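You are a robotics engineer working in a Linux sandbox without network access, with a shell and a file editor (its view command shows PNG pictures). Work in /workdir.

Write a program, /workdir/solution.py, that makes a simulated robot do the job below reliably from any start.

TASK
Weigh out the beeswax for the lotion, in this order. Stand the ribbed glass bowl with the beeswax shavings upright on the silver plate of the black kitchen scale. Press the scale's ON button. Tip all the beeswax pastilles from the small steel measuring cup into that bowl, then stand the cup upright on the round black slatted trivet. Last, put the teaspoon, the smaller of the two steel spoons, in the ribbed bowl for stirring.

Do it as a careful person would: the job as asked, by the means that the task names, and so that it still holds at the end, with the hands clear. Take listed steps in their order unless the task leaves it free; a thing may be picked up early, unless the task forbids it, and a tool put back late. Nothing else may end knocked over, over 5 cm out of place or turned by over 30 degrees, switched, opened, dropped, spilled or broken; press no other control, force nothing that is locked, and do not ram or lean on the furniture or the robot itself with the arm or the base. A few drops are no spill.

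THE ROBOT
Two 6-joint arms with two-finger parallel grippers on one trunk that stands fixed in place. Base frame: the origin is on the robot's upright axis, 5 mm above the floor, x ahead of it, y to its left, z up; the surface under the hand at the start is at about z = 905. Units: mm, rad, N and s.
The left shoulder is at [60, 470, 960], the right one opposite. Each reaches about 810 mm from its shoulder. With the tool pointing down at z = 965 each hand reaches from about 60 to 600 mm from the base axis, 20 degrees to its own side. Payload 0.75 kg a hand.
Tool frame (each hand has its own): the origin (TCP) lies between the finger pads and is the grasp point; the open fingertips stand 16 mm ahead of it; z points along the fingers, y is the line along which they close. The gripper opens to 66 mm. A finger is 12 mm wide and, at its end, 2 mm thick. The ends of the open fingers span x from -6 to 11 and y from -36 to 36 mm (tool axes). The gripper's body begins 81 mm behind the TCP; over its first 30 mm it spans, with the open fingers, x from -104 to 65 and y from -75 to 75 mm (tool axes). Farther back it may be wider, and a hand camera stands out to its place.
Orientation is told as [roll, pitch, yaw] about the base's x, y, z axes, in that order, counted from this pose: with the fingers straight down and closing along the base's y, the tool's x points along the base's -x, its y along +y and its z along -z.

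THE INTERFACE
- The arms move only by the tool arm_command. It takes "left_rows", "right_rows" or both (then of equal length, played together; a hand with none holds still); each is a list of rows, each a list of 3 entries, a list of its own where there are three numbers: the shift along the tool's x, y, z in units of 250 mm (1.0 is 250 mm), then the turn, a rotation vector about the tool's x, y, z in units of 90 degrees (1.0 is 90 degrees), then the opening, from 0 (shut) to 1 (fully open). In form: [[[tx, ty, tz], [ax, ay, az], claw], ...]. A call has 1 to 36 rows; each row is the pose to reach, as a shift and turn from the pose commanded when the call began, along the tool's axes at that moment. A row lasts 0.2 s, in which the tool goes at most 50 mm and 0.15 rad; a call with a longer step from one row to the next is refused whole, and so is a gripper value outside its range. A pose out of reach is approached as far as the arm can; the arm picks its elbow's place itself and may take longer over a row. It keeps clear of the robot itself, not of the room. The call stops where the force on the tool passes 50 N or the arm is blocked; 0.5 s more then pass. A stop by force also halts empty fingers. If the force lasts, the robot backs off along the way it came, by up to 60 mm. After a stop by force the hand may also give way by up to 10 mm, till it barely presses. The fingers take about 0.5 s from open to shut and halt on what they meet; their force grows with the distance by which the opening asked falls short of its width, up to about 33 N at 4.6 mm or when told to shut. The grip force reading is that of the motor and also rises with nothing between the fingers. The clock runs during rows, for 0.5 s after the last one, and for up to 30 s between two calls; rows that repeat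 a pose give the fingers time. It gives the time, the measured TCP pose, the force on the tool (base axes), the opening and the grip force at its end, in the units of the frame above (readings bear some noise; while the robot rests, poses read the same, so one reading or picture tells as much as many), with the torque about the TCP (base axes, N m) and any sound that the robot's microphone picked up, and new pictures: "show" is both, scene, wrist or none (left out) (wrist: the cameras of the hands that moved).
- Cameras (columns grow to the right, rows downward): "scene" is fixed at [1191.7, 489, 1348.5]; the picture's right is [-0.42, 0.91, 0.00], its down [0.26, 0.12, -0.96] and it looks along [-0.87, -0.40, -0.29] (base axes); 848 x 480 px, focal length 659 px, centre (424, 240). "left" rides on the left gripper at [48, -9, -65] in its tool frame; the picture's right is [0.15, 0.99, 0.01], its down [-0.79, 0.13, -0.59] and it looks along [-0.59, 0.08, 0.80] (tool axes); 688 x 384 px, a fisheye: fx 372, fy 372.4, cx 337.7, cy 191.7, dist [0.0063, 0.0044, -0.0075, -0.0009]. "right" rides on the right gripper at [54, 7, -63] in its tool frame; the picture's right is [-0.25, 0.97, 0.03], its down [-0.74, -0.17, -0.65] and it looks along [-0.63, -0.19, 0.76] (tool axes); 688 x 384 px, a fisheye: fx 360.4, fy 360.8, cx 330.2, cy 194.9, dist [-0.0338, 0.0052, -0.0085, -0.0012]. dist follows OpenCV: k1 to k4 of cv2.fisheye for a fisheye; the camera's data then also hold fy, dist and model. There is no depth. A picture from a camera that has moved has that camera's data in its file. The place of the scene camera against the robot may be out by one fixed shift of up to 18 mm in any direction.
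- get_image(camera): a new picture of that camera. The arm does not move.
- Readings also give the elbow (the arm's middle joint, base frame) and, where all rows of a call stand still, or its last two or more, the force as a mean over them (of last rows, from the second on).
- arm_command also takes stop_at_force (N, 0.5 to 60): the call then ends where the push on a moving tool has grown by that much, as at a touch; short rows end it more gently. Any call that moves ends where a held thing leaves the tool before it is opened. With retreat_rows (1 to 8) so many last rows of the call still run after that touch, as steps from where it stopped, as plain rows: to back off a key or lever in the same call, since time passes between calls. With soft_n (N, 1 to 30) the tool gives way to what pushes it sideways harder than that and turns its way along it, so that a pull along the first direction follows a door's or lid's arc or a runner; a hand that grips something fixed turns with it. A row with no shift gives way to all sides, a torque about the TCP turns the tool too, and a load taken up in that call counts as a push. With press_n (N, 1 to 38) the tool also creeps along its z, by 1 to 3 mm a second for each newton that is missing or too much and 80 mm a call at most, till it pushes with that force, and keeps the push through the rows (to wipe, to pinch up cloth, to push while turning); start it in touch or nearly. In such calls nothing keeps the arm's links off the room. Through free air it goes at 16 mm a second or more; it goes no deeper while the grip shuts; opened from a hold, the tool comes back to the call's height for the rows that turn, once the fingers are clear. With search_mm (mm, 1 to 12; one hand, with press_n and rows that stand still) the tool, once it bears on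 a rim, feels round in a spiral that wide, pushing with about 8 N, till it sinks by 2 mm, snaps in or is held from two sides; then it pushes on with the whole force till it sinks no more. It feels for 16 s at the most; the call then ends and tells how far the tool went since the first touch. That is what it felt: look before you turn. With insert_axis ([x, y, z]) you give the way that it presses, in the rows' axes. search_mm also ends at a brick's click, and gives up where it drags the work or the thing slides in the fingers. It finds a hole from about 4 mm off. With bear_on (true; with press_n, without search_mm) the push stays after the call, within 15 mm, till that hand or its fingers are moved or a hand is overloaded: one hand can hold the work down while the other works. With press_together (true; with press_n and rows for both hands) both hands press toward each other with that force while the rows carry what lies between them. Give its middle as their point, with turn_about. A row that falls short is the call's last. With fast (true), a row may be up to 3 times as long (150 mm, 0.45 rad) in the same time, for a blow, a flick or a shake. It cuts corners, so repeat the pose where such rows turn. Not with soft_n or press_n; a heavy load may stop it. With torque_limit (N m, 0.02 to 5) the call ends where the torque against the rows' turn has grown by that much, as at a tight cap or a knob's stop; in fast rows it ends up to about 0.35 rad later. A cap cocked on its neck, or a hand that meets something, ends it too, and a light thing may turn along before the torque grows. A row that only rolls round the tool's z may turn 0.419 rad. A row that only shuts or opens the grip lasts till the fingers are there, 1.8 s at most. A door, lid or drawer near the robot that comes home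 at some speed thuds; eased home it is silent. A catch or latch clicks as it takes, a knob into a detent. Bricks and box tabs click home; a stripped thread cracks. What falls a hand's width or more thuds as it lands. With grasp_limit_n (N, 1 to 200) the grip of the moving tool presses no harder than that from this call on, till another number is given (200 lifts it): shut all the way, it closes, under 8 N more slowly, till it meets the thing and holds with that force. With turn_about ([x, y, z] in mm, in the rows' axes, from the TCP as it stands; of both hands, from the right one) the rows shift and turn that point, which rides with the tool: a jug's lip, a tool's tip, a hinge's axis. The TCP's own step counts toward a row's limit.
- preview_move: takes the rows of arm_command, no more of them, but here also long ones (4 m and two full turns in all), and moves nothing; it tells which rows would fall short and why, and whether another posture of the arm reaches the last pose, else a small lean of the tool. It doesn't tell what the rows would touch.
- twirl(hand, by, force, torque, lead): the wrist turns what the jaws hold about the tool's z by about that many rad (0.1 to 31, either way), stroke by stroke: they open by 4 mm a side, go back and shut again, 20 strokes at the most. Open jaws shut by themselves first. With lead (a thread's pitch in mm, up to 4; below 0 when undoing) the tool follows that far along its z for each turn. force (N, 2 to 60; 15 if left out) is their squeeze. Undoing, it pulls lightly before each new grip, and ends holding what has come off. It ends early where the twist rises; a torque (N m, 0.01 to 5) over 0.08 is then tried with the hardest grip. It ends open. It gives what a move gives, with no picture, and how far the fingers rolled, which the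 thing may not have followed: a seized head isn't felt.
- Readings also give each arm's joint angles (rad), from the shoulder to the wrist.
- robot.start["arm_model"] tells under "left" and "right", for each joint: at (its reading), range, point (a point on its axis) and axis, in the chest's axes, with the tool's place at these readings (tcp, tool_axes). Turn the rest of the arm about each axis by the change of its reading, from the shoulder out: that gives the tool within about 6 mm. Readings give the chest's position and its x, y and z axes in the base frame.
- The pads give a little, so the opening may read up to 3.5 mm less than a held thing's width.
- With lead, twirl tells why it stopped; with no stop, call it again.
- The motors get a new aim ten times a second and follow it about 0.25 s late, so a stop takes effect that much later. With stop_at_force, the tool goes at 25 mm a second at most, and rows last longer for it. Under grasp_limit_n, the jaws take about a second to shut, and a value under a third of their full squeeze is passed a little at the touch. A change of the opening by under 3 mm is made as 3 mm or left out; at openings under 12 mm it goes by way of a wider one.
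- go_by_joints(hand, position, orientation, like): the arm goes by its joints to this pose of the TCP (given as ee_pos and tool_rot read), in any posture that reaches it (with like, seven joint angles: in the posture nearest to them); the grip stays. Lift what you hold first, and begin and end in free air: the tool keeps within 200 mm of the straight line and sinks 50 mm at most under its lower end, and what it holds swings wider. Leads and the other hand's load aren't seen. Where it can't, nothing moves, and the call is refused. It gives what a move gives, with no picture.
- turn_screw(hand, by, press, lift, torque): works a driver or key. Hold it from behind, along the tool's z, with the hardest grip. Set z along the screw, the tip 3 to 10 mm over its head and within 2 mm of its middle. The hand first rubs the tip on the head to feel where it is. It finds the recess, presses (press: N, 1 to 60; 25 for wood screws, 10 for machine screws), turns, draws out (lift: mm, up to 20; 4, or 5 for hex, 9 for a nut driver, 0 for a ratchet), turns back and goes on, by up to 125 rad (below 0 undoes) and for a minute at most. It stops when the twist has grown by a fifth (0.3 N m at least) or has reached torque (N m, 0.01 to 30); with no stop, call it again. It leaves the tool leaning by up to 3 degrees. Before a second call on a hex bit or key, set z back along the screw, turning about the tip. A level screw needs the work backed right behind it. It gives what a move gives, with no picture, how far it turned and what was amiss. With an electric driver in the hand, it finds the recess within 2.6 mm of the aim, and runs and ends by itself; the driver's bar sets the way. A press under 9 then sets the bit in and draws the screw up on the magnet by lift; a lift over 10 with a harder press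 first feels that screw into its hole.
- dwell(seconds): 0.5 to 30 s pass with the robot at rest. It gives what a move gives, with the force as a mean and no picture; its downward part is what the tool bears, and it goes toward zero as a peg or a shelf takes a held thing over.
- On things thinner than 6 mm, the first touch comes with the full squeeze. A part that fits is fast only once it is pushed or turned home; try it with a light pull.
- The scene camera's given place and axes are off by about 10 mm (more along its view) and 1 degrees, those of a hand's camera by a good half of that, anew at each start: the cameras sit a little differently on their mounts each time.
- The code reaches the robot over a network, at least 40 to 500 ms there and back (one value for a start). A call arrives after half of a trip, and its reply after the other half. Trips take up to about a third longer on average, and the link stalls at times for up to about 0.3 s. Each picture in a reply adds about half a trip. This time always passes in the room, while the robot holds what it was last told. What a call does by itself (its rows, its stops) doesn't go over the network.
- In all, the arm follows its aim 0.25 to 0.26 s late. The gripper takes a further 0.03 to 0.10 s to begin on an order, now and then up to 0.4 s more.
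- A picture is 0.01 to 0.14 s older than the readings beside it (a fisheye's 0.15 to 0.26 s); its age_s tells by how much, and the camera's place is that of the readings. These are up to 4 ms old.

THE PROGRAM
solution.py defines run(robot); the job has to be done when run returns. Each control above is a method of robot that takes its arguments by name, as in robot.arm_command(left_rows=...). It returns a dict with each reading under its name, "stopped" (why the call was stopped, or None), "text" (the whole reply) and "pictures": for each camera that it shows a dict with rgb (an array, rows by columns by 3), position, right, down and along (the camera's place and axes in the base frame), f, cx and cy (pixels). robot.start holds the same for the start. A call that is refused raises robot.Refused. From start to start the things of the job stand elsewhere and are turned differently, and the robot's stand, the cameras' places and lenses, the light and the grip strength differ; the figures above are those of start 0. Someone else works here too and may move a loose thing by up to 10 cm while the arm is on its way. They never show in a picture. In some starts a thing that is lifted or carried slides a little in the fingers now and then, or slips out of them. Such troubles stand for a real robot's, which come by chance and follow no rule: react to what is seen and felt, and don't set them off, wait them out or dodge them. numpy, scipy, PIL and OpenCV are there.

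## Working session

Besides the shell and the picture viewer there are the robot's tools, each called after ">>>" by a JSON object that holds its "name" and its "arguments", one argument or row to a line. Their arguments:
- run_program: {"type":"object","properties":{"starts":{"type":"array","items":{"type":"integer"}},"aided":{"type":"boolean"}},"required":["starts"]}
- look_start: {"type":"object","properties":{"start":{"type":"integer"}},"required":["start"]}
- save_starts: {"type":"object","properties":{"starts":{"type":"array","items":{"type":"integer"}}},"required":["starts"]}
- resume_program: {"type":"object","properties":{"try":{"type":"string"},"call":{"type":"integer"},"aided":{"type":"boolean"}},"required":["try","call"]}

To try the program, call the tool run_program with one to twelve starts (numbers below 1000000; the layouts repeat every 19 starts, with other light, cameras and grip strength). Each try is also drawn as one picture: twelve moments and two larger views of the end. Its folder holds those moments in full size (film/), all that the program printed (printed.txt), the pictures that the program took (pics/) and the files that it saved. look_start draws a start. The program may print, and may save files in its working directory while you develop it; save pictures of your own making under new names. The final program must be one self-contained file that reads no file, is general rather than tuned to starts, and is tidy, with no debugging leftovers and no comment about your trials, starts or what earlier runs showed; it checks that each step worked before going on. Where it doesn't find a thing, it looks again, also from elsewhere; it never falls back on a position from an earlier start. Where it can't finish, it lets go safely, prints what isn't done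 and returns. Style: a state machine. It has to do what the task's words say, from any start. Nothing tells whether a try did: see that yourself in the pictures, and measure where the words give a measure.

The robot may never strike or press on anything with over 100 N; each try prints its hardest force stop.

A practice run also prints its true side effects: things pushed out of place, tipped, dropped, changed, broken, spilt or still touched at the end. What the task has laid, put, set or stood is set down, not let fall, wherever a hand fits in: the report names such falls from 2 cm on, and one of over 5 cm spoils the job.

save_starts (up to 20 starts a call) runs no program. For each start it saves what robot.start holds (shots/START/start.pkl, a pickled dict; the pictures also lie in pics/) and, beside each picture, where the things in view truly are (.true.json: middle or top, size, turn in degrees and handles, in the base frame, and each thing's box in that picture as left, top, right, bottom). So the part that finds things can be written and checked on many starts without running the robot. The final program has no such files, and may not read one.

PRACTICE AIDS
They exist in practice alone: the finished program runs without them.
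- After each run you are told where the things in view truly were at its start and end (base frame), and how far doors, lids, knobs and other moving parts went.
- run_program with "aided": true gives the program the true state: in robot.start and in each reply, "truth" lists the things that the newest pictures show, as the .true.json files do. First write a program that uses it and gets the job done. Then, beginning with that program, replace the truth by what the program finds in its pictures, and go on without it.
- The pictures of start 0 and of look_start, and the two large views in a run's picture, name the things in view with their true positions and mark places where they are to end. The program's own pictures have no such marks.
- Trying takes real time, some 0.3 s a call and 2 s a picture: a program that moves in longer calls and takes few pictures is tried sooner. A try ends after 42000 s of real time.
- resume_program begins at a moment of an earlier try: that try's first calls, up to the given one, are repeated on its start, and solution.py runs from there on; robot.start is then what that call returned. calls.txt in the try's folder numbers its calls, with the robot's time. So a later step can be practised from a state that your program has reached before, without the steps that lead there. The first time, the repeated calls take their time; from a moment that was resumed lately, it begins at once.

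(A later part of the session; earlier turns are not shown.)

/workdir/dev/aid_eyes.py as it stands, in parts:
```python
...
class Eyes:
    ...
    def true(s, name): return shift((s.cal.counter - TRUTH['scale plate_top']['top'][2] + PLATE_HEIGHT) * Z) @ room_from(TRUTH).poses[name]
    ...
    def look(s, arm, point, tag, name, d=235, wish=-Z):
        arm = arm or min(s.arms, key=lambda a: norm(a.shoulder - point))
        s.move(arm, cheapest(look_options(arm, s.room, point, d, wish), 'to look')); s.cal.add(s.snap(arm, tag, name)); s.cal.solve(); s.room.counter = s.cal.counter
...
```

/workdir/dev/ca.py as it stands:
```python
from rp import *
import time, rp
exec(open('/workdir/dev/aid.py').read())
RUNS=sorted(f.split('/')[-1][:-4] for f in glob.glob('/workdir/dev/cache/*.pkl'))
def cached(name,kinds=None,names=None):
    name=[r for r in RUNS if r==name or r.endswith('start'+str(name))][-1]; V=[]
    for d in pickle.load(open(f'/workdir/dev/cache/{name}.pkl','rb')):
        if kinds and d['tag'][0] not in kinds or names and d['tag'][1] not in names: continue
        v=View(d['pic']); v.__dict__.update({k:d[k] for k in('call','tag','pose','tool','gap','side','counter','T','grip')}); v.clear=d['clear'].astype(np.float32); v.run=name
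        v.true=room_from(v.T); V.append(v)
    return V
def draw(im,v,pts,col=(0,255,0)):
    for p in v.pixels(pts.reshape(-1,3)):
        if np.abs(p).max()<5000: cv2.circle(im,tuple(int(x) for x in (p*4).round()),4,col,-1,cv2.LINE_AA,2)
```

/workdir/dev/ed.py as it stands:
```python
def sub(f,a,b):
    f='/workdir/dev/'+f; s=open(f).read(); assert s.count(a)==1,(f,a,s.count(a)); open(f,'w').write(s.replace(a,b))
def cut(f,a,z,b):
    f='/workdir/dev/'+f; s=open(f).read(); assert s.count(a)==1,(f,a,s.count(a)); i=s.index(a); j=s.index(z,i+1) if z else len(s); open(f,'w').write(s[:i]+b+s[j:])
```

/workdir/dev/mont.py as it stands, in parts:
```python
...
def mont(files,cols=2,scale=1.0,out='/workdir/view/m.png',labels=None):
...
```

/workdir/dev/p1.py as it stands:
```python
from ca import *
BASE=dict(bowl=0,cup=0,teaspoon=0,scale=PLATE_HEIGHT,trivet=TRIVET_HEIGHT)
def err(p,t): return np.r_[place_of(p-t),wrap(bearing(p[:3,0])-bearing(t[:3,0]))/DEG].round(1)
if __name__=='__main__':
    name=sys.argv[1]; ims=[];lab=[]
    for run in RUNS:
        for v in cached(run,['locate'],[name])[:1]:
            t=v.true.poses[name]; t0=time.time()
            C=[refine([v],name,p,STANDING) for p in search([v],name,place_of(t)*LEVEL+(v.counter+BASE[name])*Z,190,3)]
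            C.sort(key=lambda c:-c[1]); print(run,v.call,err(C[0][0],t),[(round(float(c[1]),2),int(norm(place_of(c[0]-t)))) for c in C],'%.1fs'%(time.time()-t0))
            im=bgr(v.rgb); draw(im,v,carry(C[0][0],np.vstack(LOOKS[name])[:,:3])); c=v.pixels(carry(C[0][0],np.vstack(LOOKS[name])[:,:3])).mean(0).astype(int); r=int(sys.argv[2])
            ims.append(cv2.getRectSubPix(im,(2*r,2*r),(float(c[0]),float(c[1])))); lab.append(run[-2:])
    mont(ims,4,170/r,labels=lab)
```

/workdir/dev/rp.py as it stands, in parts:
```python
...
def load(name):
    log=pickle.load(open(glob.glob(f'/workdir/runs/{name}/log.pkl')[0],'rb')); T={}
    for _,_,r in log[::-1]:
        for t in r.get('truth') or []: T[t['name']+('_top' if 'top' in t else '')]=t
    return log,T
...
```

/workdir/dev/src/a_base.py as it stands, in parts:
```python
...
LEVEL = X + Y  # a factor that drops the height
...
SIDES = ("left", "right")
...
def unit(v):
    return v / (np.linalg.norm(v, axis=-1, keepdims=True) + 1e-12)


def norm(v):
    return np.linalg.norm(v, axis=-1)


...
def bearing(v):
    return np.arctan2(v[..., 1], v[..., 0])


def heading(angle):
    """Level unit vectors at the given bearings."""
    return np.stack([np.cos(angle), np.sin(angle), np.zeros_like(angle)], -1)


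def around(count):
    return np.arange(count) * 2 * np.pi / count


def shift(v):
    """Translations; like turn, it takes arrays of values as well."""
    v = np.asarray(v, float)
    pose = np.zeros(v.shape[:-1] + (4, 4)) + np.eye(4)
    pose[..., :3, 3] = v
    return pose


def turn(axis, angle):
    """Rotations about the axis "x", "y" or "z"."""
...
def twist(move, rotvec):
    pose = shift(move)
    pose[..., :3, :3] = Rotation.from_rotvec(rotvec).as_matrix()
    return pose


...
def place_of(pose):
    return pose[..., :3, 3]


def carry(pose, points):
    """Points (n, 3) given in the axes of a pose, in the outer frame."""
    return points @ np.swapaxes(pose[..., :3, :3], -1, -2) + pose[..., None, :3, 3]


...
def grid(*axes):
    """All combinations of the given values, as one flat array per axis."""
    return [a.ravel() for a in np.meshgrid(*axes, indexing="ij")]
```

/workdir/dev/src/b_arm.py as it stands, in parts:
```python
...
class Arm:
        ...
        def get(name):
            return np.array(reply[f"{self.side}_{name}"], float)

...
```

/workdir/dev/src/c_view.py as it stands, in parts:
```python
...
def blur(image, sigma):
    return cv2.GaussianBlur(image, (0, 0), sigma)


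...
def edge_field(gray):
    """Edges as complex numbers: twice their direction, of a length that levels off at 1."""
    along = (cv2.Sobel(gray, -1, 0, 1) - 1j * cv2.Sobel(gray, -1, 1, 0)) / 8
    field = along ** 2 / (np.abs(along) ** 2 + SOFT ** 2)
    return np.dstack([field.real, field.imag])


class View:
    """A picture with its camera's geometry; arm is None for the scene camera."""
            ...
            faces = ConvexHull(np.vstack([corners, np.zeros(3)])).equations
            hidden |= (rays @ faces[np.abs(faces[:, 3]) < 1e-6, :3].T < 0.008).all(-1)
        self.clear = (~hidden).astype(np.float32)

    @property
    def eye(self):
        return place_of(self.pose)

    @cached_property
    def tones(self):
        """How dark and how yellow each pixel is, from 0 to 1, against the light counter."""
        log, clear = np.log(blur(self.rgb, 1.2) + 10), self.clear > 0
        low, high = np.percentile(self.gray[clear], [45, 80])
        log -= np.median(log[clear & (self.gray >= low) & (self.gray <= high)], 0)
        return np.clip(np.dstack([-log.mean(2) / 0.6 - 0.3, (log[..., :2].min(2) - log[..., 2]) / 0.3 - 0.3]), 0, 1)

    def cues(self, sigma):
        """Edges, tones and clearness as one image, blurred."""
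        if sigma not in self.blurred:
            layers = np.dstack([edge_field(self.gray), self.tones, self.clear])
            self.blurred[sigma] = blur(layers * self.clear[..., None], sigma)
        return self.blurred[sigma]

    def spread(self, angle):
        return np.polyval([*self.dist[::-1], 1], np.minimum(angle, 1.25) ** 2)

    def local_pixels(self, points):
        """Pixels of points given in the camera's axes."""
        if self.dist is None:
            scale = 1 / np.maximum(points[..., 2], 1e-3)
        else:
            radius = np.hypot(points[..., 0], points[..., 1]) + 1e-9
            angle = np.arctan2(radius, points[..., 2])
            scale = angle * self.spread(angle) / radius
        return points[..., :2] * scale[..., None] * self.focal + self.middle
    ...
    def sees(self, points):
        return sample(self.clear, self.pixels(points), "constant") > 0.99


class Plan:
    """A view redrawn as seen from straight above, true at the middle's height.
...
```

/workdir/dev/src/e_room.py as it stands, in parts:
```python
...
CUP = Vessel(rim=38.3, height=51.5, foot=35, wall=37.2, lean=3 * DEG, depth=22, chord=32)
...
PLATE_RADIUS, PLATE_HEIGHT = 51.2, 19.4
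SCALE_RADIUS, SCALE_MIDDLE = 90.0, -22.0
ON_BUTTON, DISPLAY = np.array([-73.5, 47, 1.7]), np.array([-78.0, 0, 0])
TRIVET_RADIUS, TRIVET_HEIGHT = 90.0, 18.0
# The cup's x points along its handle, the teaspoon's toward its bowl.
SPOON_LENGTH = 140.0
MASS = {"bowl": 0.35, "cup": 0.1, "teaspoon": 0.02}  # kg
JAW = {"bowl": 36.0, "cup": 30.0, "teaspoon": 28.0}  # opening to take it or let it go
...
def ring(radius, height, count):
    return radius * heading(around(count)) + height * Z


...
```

```bash
cd /workdir/dev; python - <<'E'
from ed import *
cut('src/c_view.py','    @cached_property','    def spread','''    @cached_property
    def tones(self):
        """How dark, how yellow and how plain each pixel is, from 0 to 1, against the light counter."""
        log, clear = np.log(blur(self.rgb, 1.2) + 10), self.clear > 0
        low, high = np.percentile(self.gray[clear], [45, 80])
        log -= np.median(log[clear & (self.gray >= low) & (self.gray <= high)], 0)
        dark = np.clip(-log.mean(2) / 0.6 - 0.3, 0, 1)
        yellow = np.clip((log[..., :2].min(2) - log[..., 2]) / 0.3 - 0.3, 0, 1)
        rough = blur((self.gray - blur(self.gray, 2)) ** 2, 1.2)
        return np.dstack([dark, yellow, (1 - dark) * (1 - yellow) / (1 + rough / 0.035 ** 2)])

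    def cues(self, sigma):
        """Edges, tones and clearness as one blurred image."""
        if sigma not in self.blurred:
            layers = np.dstack([edge_field(self.gray), self.tones, self.clear])
            self.blurred[sigma] = blur(layers * self.clear[..., None], sigma)
        return self.blurred[sigma]

''')
E
cat > src/f_find.py <<'E'
# ------------------------------------------------------------------- finding

EDGE, DARK, YELLOW, PLAIN, CLEAR = 0, 2, 3, 4, 5  # layers of View.cues; edges take two


@dataclass
class Mark:
    """Points on a thing that show one cue; those of an edge have its directions too."""

    cue: int
    weight: float
    points: np.ndarray
    tangents: np.ndarray = field(default_factory=lambda: X)


def oval(weight, middle, radii, count=48):
    stretch, angles = np.r_[np.ones(2) * radii, 0], around(count)
    return Mark(EDGE, weight, middle + stretch * heading(angles), stretch * heading(angles + np.pi / 2))


def strip(weight, stations, count=14):
    """Both edges of a strip along x; a station is x, half the width and the height."""
    x = np.linspace(stations[0][0], stations[-1][0], count)
    points = np.stack([np.interp(x, np.transpose(stations)[0], part) for part in np.transpose(stations)], 1)
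    points = np.array([points, points * [1, -1, 1]])
    return Mark(EDGE, weight, np.vstack(points), np.vstack(np.gradient(points, axis=1)))


def spoon_look(size):
    dish = np.array([48, 0, 7])
    beside = np.vstack([np.transpose(grid(np.arange(-65, 20, 12), [-10, 10], [7])), dish + ring(23, 0, 12)[:, :] * [1.35, 1, 1]])
    return [oval(1.0, size * dish, size * np.array([22.2, 14.5]), 24),
            strip(1.0, size * np.array([(-66, 3.3, 6), (-20, 1.8, 9), (8, 1, 9.5), (22, 1, 6)])),
            Mark(PLAIN, 1.0, size * beside)]


CUP_LOOK = [oval(2.0, CUP.height * Z, CUP.rim), strip(0.7, [(46, 7.6, 51), (80, 7.8, 51), (116, 10, 50.5)])]
LOOKS = {
    "bowl": [oval(2.0, 87.7 * Z, 69.7, 72), Mark(YELLOW, 0.7, ring(16, 25, 8)),
             Mark(EDGE, 0.3, ring(60, 50, 36), ring(0.35, 1, 36))],
    "plain bowl": [oval(1.0, 67 * Z, 61.5, 72)],
    "cup": CUP_LOOK,
    "full cup": CUP_LOOK + [Mark(YELLOW, 0.7, ring(20, CUP.height, 12))],
    "scale": [oval(1.0, 0 * Z, PLATE_RADIUS), oval(1.0, SCALE_MIDDLE * X - 4 * Z, SCALE_RADIUS - 0.5),
              oval(0.2, ON_BUTTON, 8.5, 12), oval(0.2, ON_BUTTON * [1, -1, 1], 8.5, 12),
              Mark(EDGE, 0.5, DISPLAY + np.transpose(grid([-12, 12], np.arange(-24, 25, 6), [0])), Y),
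              Mark(DARK, 0.3, ring(82, -3, 24) + SCALE_MIDDLE * X)],
    "trivet": [oval(1.0, 0 * Z, TRIVET_RADIUS - 1), oval(0.5, 0 * Z, 81.5),
               Mark(EDGE, 1.0, np.vstack([ring(30, 0, 12), ring(58, 0, 24)])),
               Mark(DARK, 0.7, np.vstack([ring(40, 0, 12), ring(80, 0, 24)]))],
    "teaspoon": spoon_look(1.0),
    "big spoon": spoon_look(1.35)}


def blend(look, scores):
    """The geometric mean of the marks' scores, so that none can be missing."""
    logs = sum(mark.weight * np.log(np.maximum(score, -0.05) + 0.1) for mark, score in zip(look, scores))
    return np.exp(logs / sum(mark.weight for mark in look)) - 0.1


def nearness(view, points):
    """How much a view counts for points, by their distance."""
    return (300 / np.maximum(norm(points - view.eye), 300)) ** 3


def overlay(views, middle, reach, cell):
    """The cues of all views in one plan, layer by layer."""
    total, seen = 0, 0.15
    for view in views:
        plan = Plan(view, middle, reach, cell)
        trust = (plan.clear * nearness(view, plan.points))[..., None]
        tones = cv2.remap(view.tones, plan.pixels, None, cv2.INTER_LINEAR)
        total, seen = total + trust * np.dstack([edge_field(plan.gray), tones]), seen + trust
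    return np.moveaxis(blur((total / seen).astype(np.float32), 0.7), 2, 0)


def search(views, look, middle, reach, count):
    """The likeliest poses of a thing that stands at the middle's height."""
    cell, margin = 2.5, 56
    heights = [5 * round(mark.points[:, 2].mean() / 5) for mark in look]
    plans = {height: np.pad(overlay(views, middle + height * Z, reach, cell), [(0,), (margin,), (margin,)])
             for height in set(heights)}
    rows, columns = np.subtract(plans[heights[0]].shape[1:], 2 * margin)

    def fit(mark, plan, yaw):
        cells = np.rint(carry(turn("z", yaw), mark.points) / cell).astype(int) + margin
        twice = 2 * (bearing(mark.tangents) + yaw) * np.ones(len(cells))
        total = 0
        for (column, row, _), angle in zip(cells, twice.astype(np.float32)):
            part = plan[mark.cue:, row:row + rows, column:column + columns]
            total = total + (part[0] * np.cos(angle) + part[1] * np.sin(angle) if mark.cue == EDGE else part[0])
        return total / len(cells)

    is_round = all(norm(mark.points.mean(0) * LEVEL) < 1 for mark in look) and look is not LOOKS["trivet"]
    yaws = around(1 if is_round else 72)
    scores = np.array([blend(look, [fit(mark, plans[height], yaw) for mark, height in zip(look, heights)])
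                       for yaw in yaws])
    best, poses = scores.max(0), []
    for _ in range(count):
        row, column = np.unravel_index(best.argmax(), best.shape)
        place = middle + cell * np.array([column - columns // 2, row - rows // 2, 0])
        poses.append(shift(place) @ turn("z", yaws[scores[:, row, column].argmax()]))
        cv2.circle(best, (int(column), int(row)), 8, -1, -1)
    return poses


def likeness(views, look, poses, sigma=1.2):
    """How well the views agree with a thing at each of these poses, at most 1."""
    scores = []
    for mark in look:
        points, ahead = carry(poses, mark.points), carry(poses, mark.points + unit(mark.tangents))
        total, seen = 0.015, 0.15
        for view in views:
            pixels = view.pixels(points)
            cues = cv2.remap(view.cues(sigma), pixels.astype(np.float32), None, cv2.INTER_LINEAR)
            shown = cues[..., mark.cue]
            if mark.cue == EDGE:
                twice = 2 * bearing(view.pixels(ahead) - pixels)
                shown = shown * np.cos(twice) + cues[..., EDGE + 1] * np.sin(twice)
            trust = nearness(view, place_of(poses[0]))
            total, seen = total + trust * shown.mean(1), seen + trust * cues[..., CLEAR].mean(1)
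        scores.append(total / seen)
    return blend(look, scores) * np.ones(len(poses))


def refine(views, look, pose, spread, pivot=np.zeros(3)):
    """The pose nearby that agrees best with the views, and its likeness.

    The spread tells how far the pose may be off: in shifts and in turns about
    the pivot, all in the thing's axes.
    """
    def moved(steps):
        steps = steps * spread
        return pose @ twist(pivot + steps[:, :3], steps[:, 3:]) @ shift(-pivot)

    views = [view for view in views if view.sees(carry(pose, look[0].points)).any()]
    random, best = np.random.default_rng(0), np.zeros((1, 6))
    for sigma, size in zip([5, 5, 2.5, 2.5, 2.5, 1.2, 1.2, 1.2, 1.2], 1.2 * 0.62 ** np.arange(9)):
        steps = np.vstack([best, best[np.arange(200) % len(best)] + size * random.normal(size=(200, 6))])
        steps *= spread > 0
        scores = likeness(views, look, moved(steps), sigma) - 0.005 * (steps ** 2).sum(1)
        best = steps[np.argsort(-scores)[:10]]
    return moved(best)[0], likeness(views, look, moved(best))[0]


STANDING = np.array([5, 5, 2, 0, 0, 0.07])  # spread of a pose that search gives


E
cat > p3.py <<'E'
from p1 import *
for run in RUNS[int(sys.argv[1])::2]:
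    V=cached(run,['survey']); out=[]; t0=time.time()
    for name in sys.argv[2:]:
        t=V[0].true.poses[name]; L=LOOKS['full cup' if name=='cup' else name]
        C=[refine(V,L,p,STANDING) for p in search(V,L,np.array([510,0,V[0].counter+BASE[name]]),(340,850),5)]
        d=np.array([norm(place_of(c[0]-t)) for c in C]); s=np.array([c[1] for c in C])
        out.append('%s %.2f/%.2f%s e%2.0f'%(name[:4],np.max(s*(d<25)),np.max(s*(d>=25)),' ' if d[0]<25 else '*',d[s.argmax()]))
    print(run[-2:],' | '.join(out),'%.0fs'%(time.time()-t0))
E
cat > par.sh <<'E'
s=$1; shift; (python $s 0 "$@" > /tmp/a.txt 2>&1 & python $s 1 "$@" > /tmp/b.txt 2>&1; wait); cat /tmp/a.txt /tmp/b.txt
E
sh par.sh p3.py bowl cup scale trivet teaspoon
```

```text
20 bowl 0.57/0.25  e 4 | cup 0.45/0.39* e 7 | scal 0.75/0.34  e 6 | triv 0.66/0.32  e 5 | teas 0.00/0.44* e570 14s
31 bowl 0.55/0.28  e 5 | cup 0.48/0.41* e 5 | scal 0.72/0.32  e 5 | triv 0.65/0.29  e 4 | teas 0.00/0.46* e580 13s
21 bowl 0.53/0.28  e 9 | cup 0.41/0.44* e754 | scal 0.78/0.31  e 8 | triv 0.61/0.00  e 7 | teas 0.00/0.45* e479 13s
23 bowl 0.44/0.25  e 9 | cup 0.38/0.44* e738 | scal 0.79/0.30  e 1 | triv 0.60/0.00  e 2 | teas 0.46/0.43* e 3 14s
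25 bowl 0.61/0.32  e 6 | cup 0.44/0.37* e 5 | scal 0.76/0.35  e 4 | triv 0.65/0.00  e 4 | teas 0.54/0.43* e 4 12s
28 bowl 0.62/0.33  e 6 | cup 0.50/0.38  e 7 | scal 0.74/0.38  e 7 | triv 0.64/0.00  e 9 | teas 0.54/0.40  e 6 12s
27 bowl 0.59/0.27  e 7 | cup 0.57/0.32  e 8 | scal 0.75/0.31  e 6 | triv 0.67/0.39  e 3 | teas 0.00/0.43* e101 14s
19 bowl 0.45/0.26  e 9 | cup 0.33/0.39* e726 | scal 0.53/0.29  e19 | triv 0.62/0.39  e14 | teas 0.00/0.45* e561 13s
22 bowl 0.52/0.26  e 6 | cup 0.42/0.42* e649 | scal 0.65/0.35  e 3 | triv 0.64/0.00  e 3 | teas 0.00/0.43* e516 12s
24 bowl 0.64/0.28  e 4 | cup 0.48/0.26  e 7 | scal 0.76/0.30  e 4 | triv 0.60/0.00  e 2 | teas 0.53/0.46* e 4 13s
26 bowl 0.57/0.28  e 2 | cup 0.47/0.42  e 3 | scal 0.73/0.31  e 4 | triv 0.66/0.41  e 4 | teas 0.00/0.46* e535 13s
```

```bash
cd /workdir/dev; cat > p4.py <<'E'
from p1 import *
ims=[]; name=sys.argv[1]; L=LOOKS['full cup' if name=='cup' else name]
for run in sys.argv[2:]:
    V=cached(run,['survey']); mid=np.array([510,0,V[0].counter+BASE[name]]); t=V[0].true.poses[name]
    o=overlay(V,mid+L[0].points[:,2].mean()*Z,(340,850),2.5)
    hsv=np.dstack([(np.arctan2(o[1],o[0])/np.pi*90+90),np.full(o[0].shape,200),np.clip(np.hypot(o[0],o[1])*400,0,255)]).astype(np.uint8)
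    im=cv2.cvtColor(hsv,cv2.COLOR_HSV2BGR); im2=(np.dstack([o[4],o[4]+o[3],o[4]+o[3]]).clip(0,1)*255).astype(np.uint8)
    for p,c in [(p,(0,0,255)) for p in search(V,L,mid,(340,850),5)]+[(t,(0,255,0))]:
        for q in carry(p,np.vstack([m.points for m in L[:2]])): im2[int((q[1]+850)/2.5)%im.shape[0],int((q[0]-170)/2.5)%im.shape[1]]=c
    print(run,refine(V,L,t,STANDING)[1],[(v.call,round(v.sees(carry(t,L[0].points)).mean(),1),round(float(nearness(v,place_of(t))),2)) for v in V if v.sees(carry(t,L[0].points)).any()])
    ims+=[im,im2]
mont(ims,len(ims),1.25)
E
python p4.py teaspoon 20 22 | sed 's/np.float64//g'
```

```text
20 0.3982058305786139 [(13, (1.0), 0.37), (16, (1.0), 0.15), (36, (1.0), 0.36), (39, (1.0), 0.28)]
22 0.4634768536382682 [(13, (0.8), 0.52), (16, (1.0), 0.21), (33, (0.6), 0.65), (36, (1.0), 0.26)]
```

View /workdir/view/m.png

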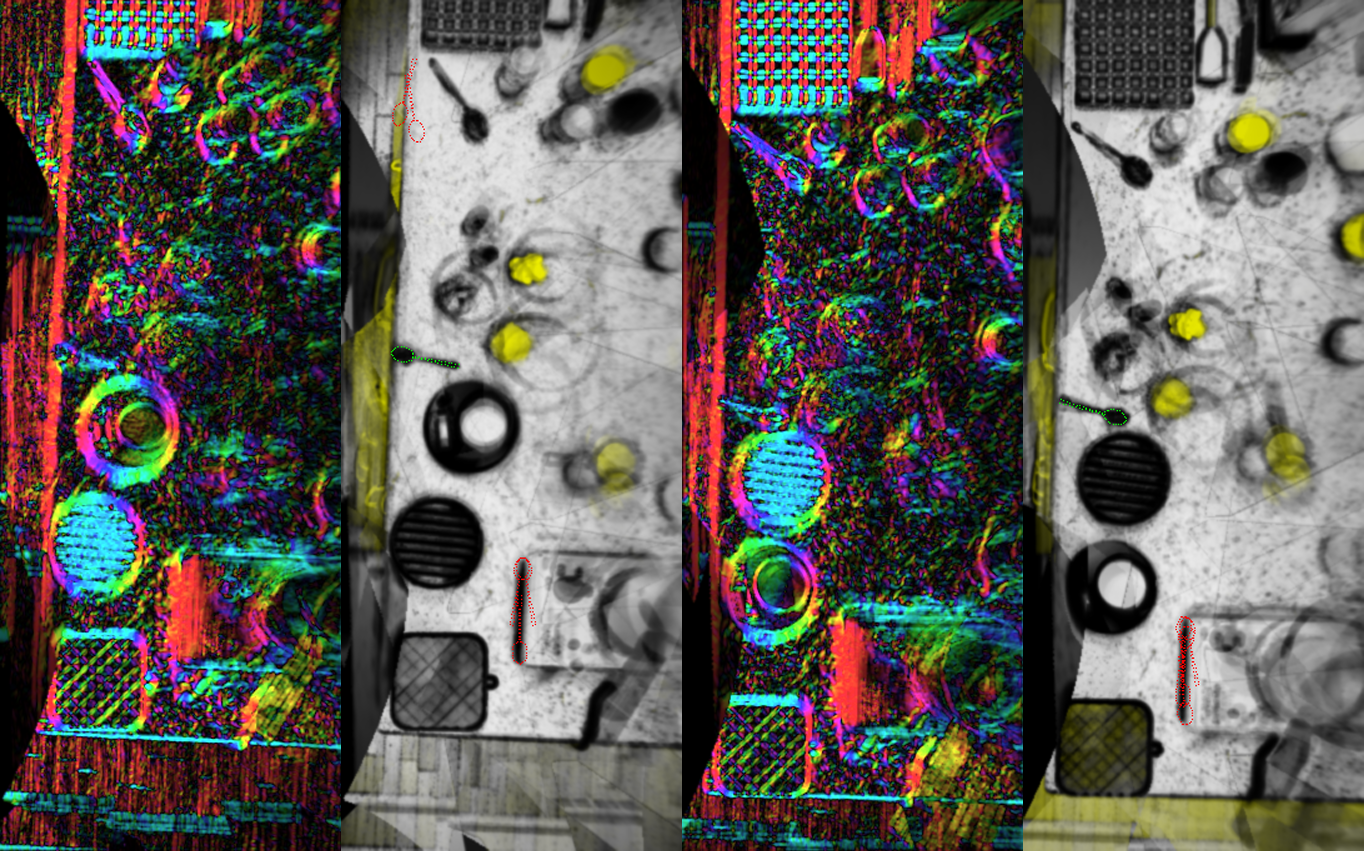

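```bash
cd /workdir/dev; python - <<'E'
from ed import *
f='src/f_find.py'
sub('src/c_view.py','''        return np.dstack([dark, yellow, (1 - dark) * (1 - yellow) / (1 + rough / 0.035 ** 2)])''','''        plain = (1 - dark) * (1 - yellow) / (1 + rough / 0.035 ** 2)
        return np.dstack([dark, yellow, plain ** 2, (1 - plain) ** 2])''')
sub('src/c_view.py','How dark, how yellow and how plain each pixel is','How dark, yellow, plain and busy each pixel is')
sub(f,'EDGE, DARK, YELLOW, PLAIN, CLEAR = 0, 2, 3, 4, 5','EDGE, DARK, YELLOW, PLAIN, BUSY, CLEAR = 0, 2, 3, 4, 5, 6')
cut(f,'def oval','def strip','''def oval(weight, middle, radii, count=48):
    """The edge of a level oval, with as many points for each direction."""
    stretch, angles = np.r_[np.ones(2) * radii, 0], around(count)
    return Mark(EDGE, weight, middle + stretch * unit(stretch * heading(angles)), heading(angles + np.pi / 2))


''')
cut(f,'def spoon_look','CUP_LOOK =','''def spoon_look(size):
    dish = np.array([48, 0, 7])
    handle = strip(0.7, size * np.array([(-66, 3.3, 6), (-20, 1.8, 9), (8, 1, 9.5), (22, 1, 6)]))
    return [oval(1.0, size * dish, size * np.array([22.2, 14.5]), 24), handle,
            Mark(BUSY, 0.4, size * (dish + ring(11, 0, 10) * [1.5, 1, 1])),
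            Mark(BUSY, 0.4, handle.points[::2] * [1, 0, 1]),
            Mark(PLAIN, 0.4, size * (dish + ring(24, 0, 12) * [1.35, 1, 1])),
            Mark(PLAIN, 0.4, size * np.transpose(grid(np.arange(-65, 20, 14), [-11, 11], [7])))]


''')
sub(f,'[5 * round(mark.points[:, 2].mean() / 5) for','[7.3 * round(mark.points[:, 2].mean() / 7.3) for')
E
sh par.sh p3.py teaspoon; cat > p5.py <<'E'
from p1 import *
for run in RUNS[int(sys.argv[1])::2]:
    V=cached(run,['survey']); out=[]
    for name in ('scale','trivet','bowl'):
        t=V[0].true.poses[name]
        for s in SIDES:
            W=[v for v in V if v.side==s]
            p,c=refine(W,LOOKS[name],search(W,LOOKS[name],place_of(t)*LEVEL+(V[0].counter+BASE[name])*Z,150,1)[0],STANDING)
            out.append('%s %s'%(s[0],err(p,t)[:3].round().astype(int)) if c>.35 else s[0]+' -')
    print(run[-2:],*['%-15s'%o for o in out])
E
sh par.sh p5.py
```

```text
20 teas 0.00/0.45* e610 3s
31 teas 0.51/0.46  e 6 3s
21 teas 0.50/0.46  e 9 3s
23 teas 0.47/0.47* e 3 3s
25 teas 0.56/0.45  e 5 3s
28 teas 0.55/0.46  e 6 3s
27 teas 0.56/0.48  e 5 3s
19 teas 0.47/0.48* e479 3s
22 teas 0.48/0.41  e 3 3s
24 teas 0.55/0.47  e 4 3s
26 teas 0.49/0.46* e 2 3s
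20 l [-2 -4 -4]    r [-1 -3 -4]    l [-1 -2 -4]    r [-2 -3 -4]    l -             r [-1 -1 -4]   
31 l [-5  0  0]    r [-6 -1 -1]    l [-4  0  0]    r -             l [-3 -1  1]    r [-4  1  1]   
21 l [8 0 0]       r [ 7 -2  0]    l [7 0 2]       r [ 4 -7  2]    l [13  1  0]    r [ 8 -1  1]   
23 l [0 1 0]       r -             l [0 2 0]       r [-16  -3   0] l [ 4  5 -1]    r [-9  7  0]   
25 l [ 2 -3 -2]    r -             l [ 0 -3 -1]    r [ -4 -10  -1] l [ 1 -6 -2]    r [ 0 -6 -1]   
28 l [-8  3  1]    r [-8 -1  1]    l [-8  2  1]    r [-13  -6   1] l -             r [-6  1  2]   
27 l [-3 -5 -1]    r [-3 -5 -1]    l [ 0 -3  0]    r [ -2 -13   0] l -             r [-3 -6  0]   
19 l [-14 -13   3] r [ 4 -7  4]    l [ -8 -11   2] r [ 3 -9  3]    l [-15 -12   2] r [ 4 -7  4]   
22 l [-4  1  0]    r [ 6 -4  0]    l [-2  2  0]    r [ 0 -9  0]    l [ 0  1 -1]    r [ 4 -4  0]   
24 l [-3 -2  0]    r [-3 -3  0]    l [-2 -1  1]    r [-5 -8  1]    l -             r [-3 -3  1]   
26 l [-3  1 -2]    r [-3 -2 -1]    l [-3  2 -2]    r -             l -             r [ 0 -1 -1]   
```

```bash
cd /workdir/dev; python - <<'E'
from ed import *
f='src/f_find.py'
sub(f,'''    "teaspoon": spoon_look(1.0),
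    "big spoon": spoon_look(1.35)}''','''    "teaspoon": spoon_look(1.0),
    "big spoon": spoon_look(BIG_SPOON)}''')
sub(f,'(int(column), int(row)), 8,','(int(column), int(row)), 14,')
sub(f,'''    dish = np.array([48, 0, 7])
''','''    dish = SPOON_DISH
''')
sub('src/e_room.py','SPOON_LENGTH = 140.0\n','SPOON_DISH = np.array([48.0, 0, 7])\nBIG_SPOON = 1.35  # the other spoon\'s size against the teaspoon\'s\n')
cut(f,'STANDING =',None,'''def find(views, kind, middle, reach, count=3):
    """Poses at which a standing thing shows, with their likeness, the best first."""
    found = []
    for start in search(views, LOOKS[kind], middle, reach, count):
        pose, score = refine(views, LOOKS[kind], start, np.array([5, 5, 2, 0, 0, 0.07]))
        if kind == "teaspoon":
            larger = pose @ shift((1 - BIG_SPOON) * SPOON_DISH * X)
            if refine(views, LOOKS["big spoon"], larger, np.array([9, 4, 2, 0, 0, 0.05]))[1] > score:
                continue
        found.append((pose, score))
    return sorted(found, key=lambda one: -one[1])


''')
E
cat > p3.py <<'E'
from p1 import *
for run in RUNS[int(sys.argv[1])::2]:
    V=cached(run,['survey']); out=[]; t0=time.time()
    for name in sys.argv[2:]:
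        t=V[0].true.poses[name]
        C=find(V,'full cup' if name=='cup' else name,np.array([500,0,V[0].counter+BASE[name]]),(280,850),8)
        out.append(name[:4]+' '+' '.join('%.2f'%s+('!' if norm(place_of(p-t))<25 else '(%d,%d)'%tuple(p[:2,3])) for p,s in C[:3]))
    print(run[-2:],' | '.join(out),'%.0fs'%(time.time()-t0))
E
sh par.sh p3.py teaspoon cup
cat > p6.py <<'E'
from p1 import *
R={}
for run in RUNS[int(sys.argv[1])::2]:
    for v in cached(run,['locate','confirm','pair','display']):
        names=[v.tag[1]]+([dict(bowl='scale',cup='trivet')[v.tag[1]]] if v.tag[0]=='pair' else [])
        for name in names:
            t=v.true.poses[name]; z=t[2,3]-v.true.counter+v.counter
            C=find([v],name,place_of(t)*LEVEL+z*Z,200,4)
            d=np.array([norm(place_of(c[0]-t)) for c in C]); s=np.array([c[1] for c in C])
            R.setdefault((name,v.tag[0]),[]).append((np.max(s*(d<22),initial=0),np.max(s*(d>=22),initial=0),run[-2:],v.call))
pickle.dump(R,open(f'/tmp/r{sys.argv[1]}.pkl','wb'))
E
cat > p6s.py <<'E'
import pickle
A,B=[pickle.load(open(f'/tmp/r{i}.pkl','rb')) for i in (0,1)]
for k in sorted({*A,*B}):
    L=A.get(k,[])+B.get(k,[]); print(k,len(L),'low',['%.2f/%.2f %s:%d'%l for l in sorted(L)[:3]],'false',['%.2f/%.2f %s:%d'%l for l in sorted(L,key=lambda l:-l[1])[:2]])
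E
sh par.sh p6.py; python p6s.py
```

```text
20 teas 0.45(457,467) 0.43(455,561) 0.42(528,405) | cup 0.45! 0.39(640,-683) 0.28(697,-611) 6s
31 teas 0.51! 0.42(466,575) 0.42(510,510) | cup 0.48! 0.41(543,-583) 0.27(606,-506) 6s
21 teas 0.50! 0.46(513,487) 0.41(526,598) | cup 0.44(600,-630) 0.40! 0.26(662,-556) 5s
23 teas 0.47! 0.43(447,-549) 0.43(381,-650) | cup 0.44(677,-495) 0.39! 0.29(278,-410) 5s
25 teas 0.56! 0.43(437,562) 0.42(432,655) | cup 0.44! 0.38(629,-572) 0.27(684,-493) 5s
28 teas 0.55! 0.44(465,553) 0.43(506,469) | cup 0.50! 0.38(651,-731) 0.24(711,-660) 6s
27 teas 0.56! 0.45(503,328) 0.44(515,440) | cup 0.57! 0.32(702,-784) 0.29(292,-418) 6s
19 teas 0.47! 0.42(520,445) 0.41(441,406) | cup 0.40(665,-633) 0.33! 0.24(719,-554) 6s
22 teas 0.48! 0.41(421,590) 0.39(322,25) | cup 0.42(585,-574) 0.42! 0.27(643,-505) 5s
24 teas 0.55! 0.47(295,-569) 0.44(297,-667) | cup 0.48! 0.26(538,-477) 0.25(643,-852) 5s
26 teas 0.49! 0.46(448,618) 0.45(455,505) | cup 0.47! 0.41(617,-618) 0.25(675,-539) 5s
('bowl', 'confirm') 11 low ['0.37/0.20 21:51', '0.40/0.14 25:51', '0.41/0.25 22:51'] false ['0.48/0.36 26:50', '0.67/0.36 27:52']
('bowl', 'locate') 33 low ['0.55/0.34 24:42', '0.59/0.19 21:185', '0.61/0.28 31:43'] false ['0.64/0.42 27:252', '0.65/0.40 20:42']
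('bowl', 'pair') 11 low ['0.57/0.22 21:108', '0.58/0.33 23:88', '0.59/0.25 22:87'] false ['0.60/0.36 20:90', '0.58/0.33 23:88']
('cup', 'confirm') 21 low ['0.00/0.45 28:130', '0.26/0.25 31:130', '0.32/0.22 23:170'] false ['0.66/0.57 27:211', '0.00/0.45 28:130']
('cup', 'locate') 21 low ['0.50/0.26 20:166', '0.51/0.23 26:123', '0.51/0.27 21:144'] false ['0.57/0.39 21:181', '0.54/0.35 28:159']
('cup', 'pair') 10 low ['0.26/0.28 28:213', '0.50/0.34 21:233', '0.53/0.35 24:217'] false ['0.54/0.39 19:208', '0.62/0.38 27:244']
('scale', 'confirm') 11 low ['0.40/0.17 24:99', '0.42/0.17 25:95', '0.43/0.34 28:102'] false ['0.43/0.34 28:102', '0.45/0.29 21:119']
('scale', 'display') 31 low ['0.28/0.19 27:323', '0.47/0.19 27:95', '0.48/0.13 27:114'] false ['0.59/0.33 26:92', '0.59/0.30 25:109']
('scale', 'locate') 11 low ['0.70/0.27 22:47', '0.74/0.20 28:46', '0.75/0.25 24:46'] false ['0.77/0.33 25:47', '0.78/0.28 20:46']
('scale', 'pair') 11 low ['0.45/0.19 22:87', '0.48/0.17 21:108', '0.50/0.20 31:90'] false ['0.52/0.36 28:91', '0.59/0.24 26:87']
('teaspoon', 'confirm') 11 low ['0.00/0.00 31:186', '0.00/0.30 27:282', '0.00/0.37 27:260'] false ['0.58/0.44 28:227', '0.55/0.43 23:229']
('teaspoon', 'locate') 11 low ['0.47/0.37 20:224', '0.55/0.39 31:178', '0.56/0.39 22:211'] false ['0.57/0.41 24:221', '0.57/0.41 23:219']
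('trivet', 'locate') 12 low ['0.55/0.37 28:120', '0.60/0.33 31:118', '0.60/0.37 19:117'] false ['0.64/0.41 26:119', '0.70/0.40 23:119']
('trivet', 'pair') 10 low ['0.43/0.24 24:217', '0.44/0.20 22:207', '0.46/0.27 21:233'] false ['0.47/0.33 27:244', '0.50/0.30 28:213']
```

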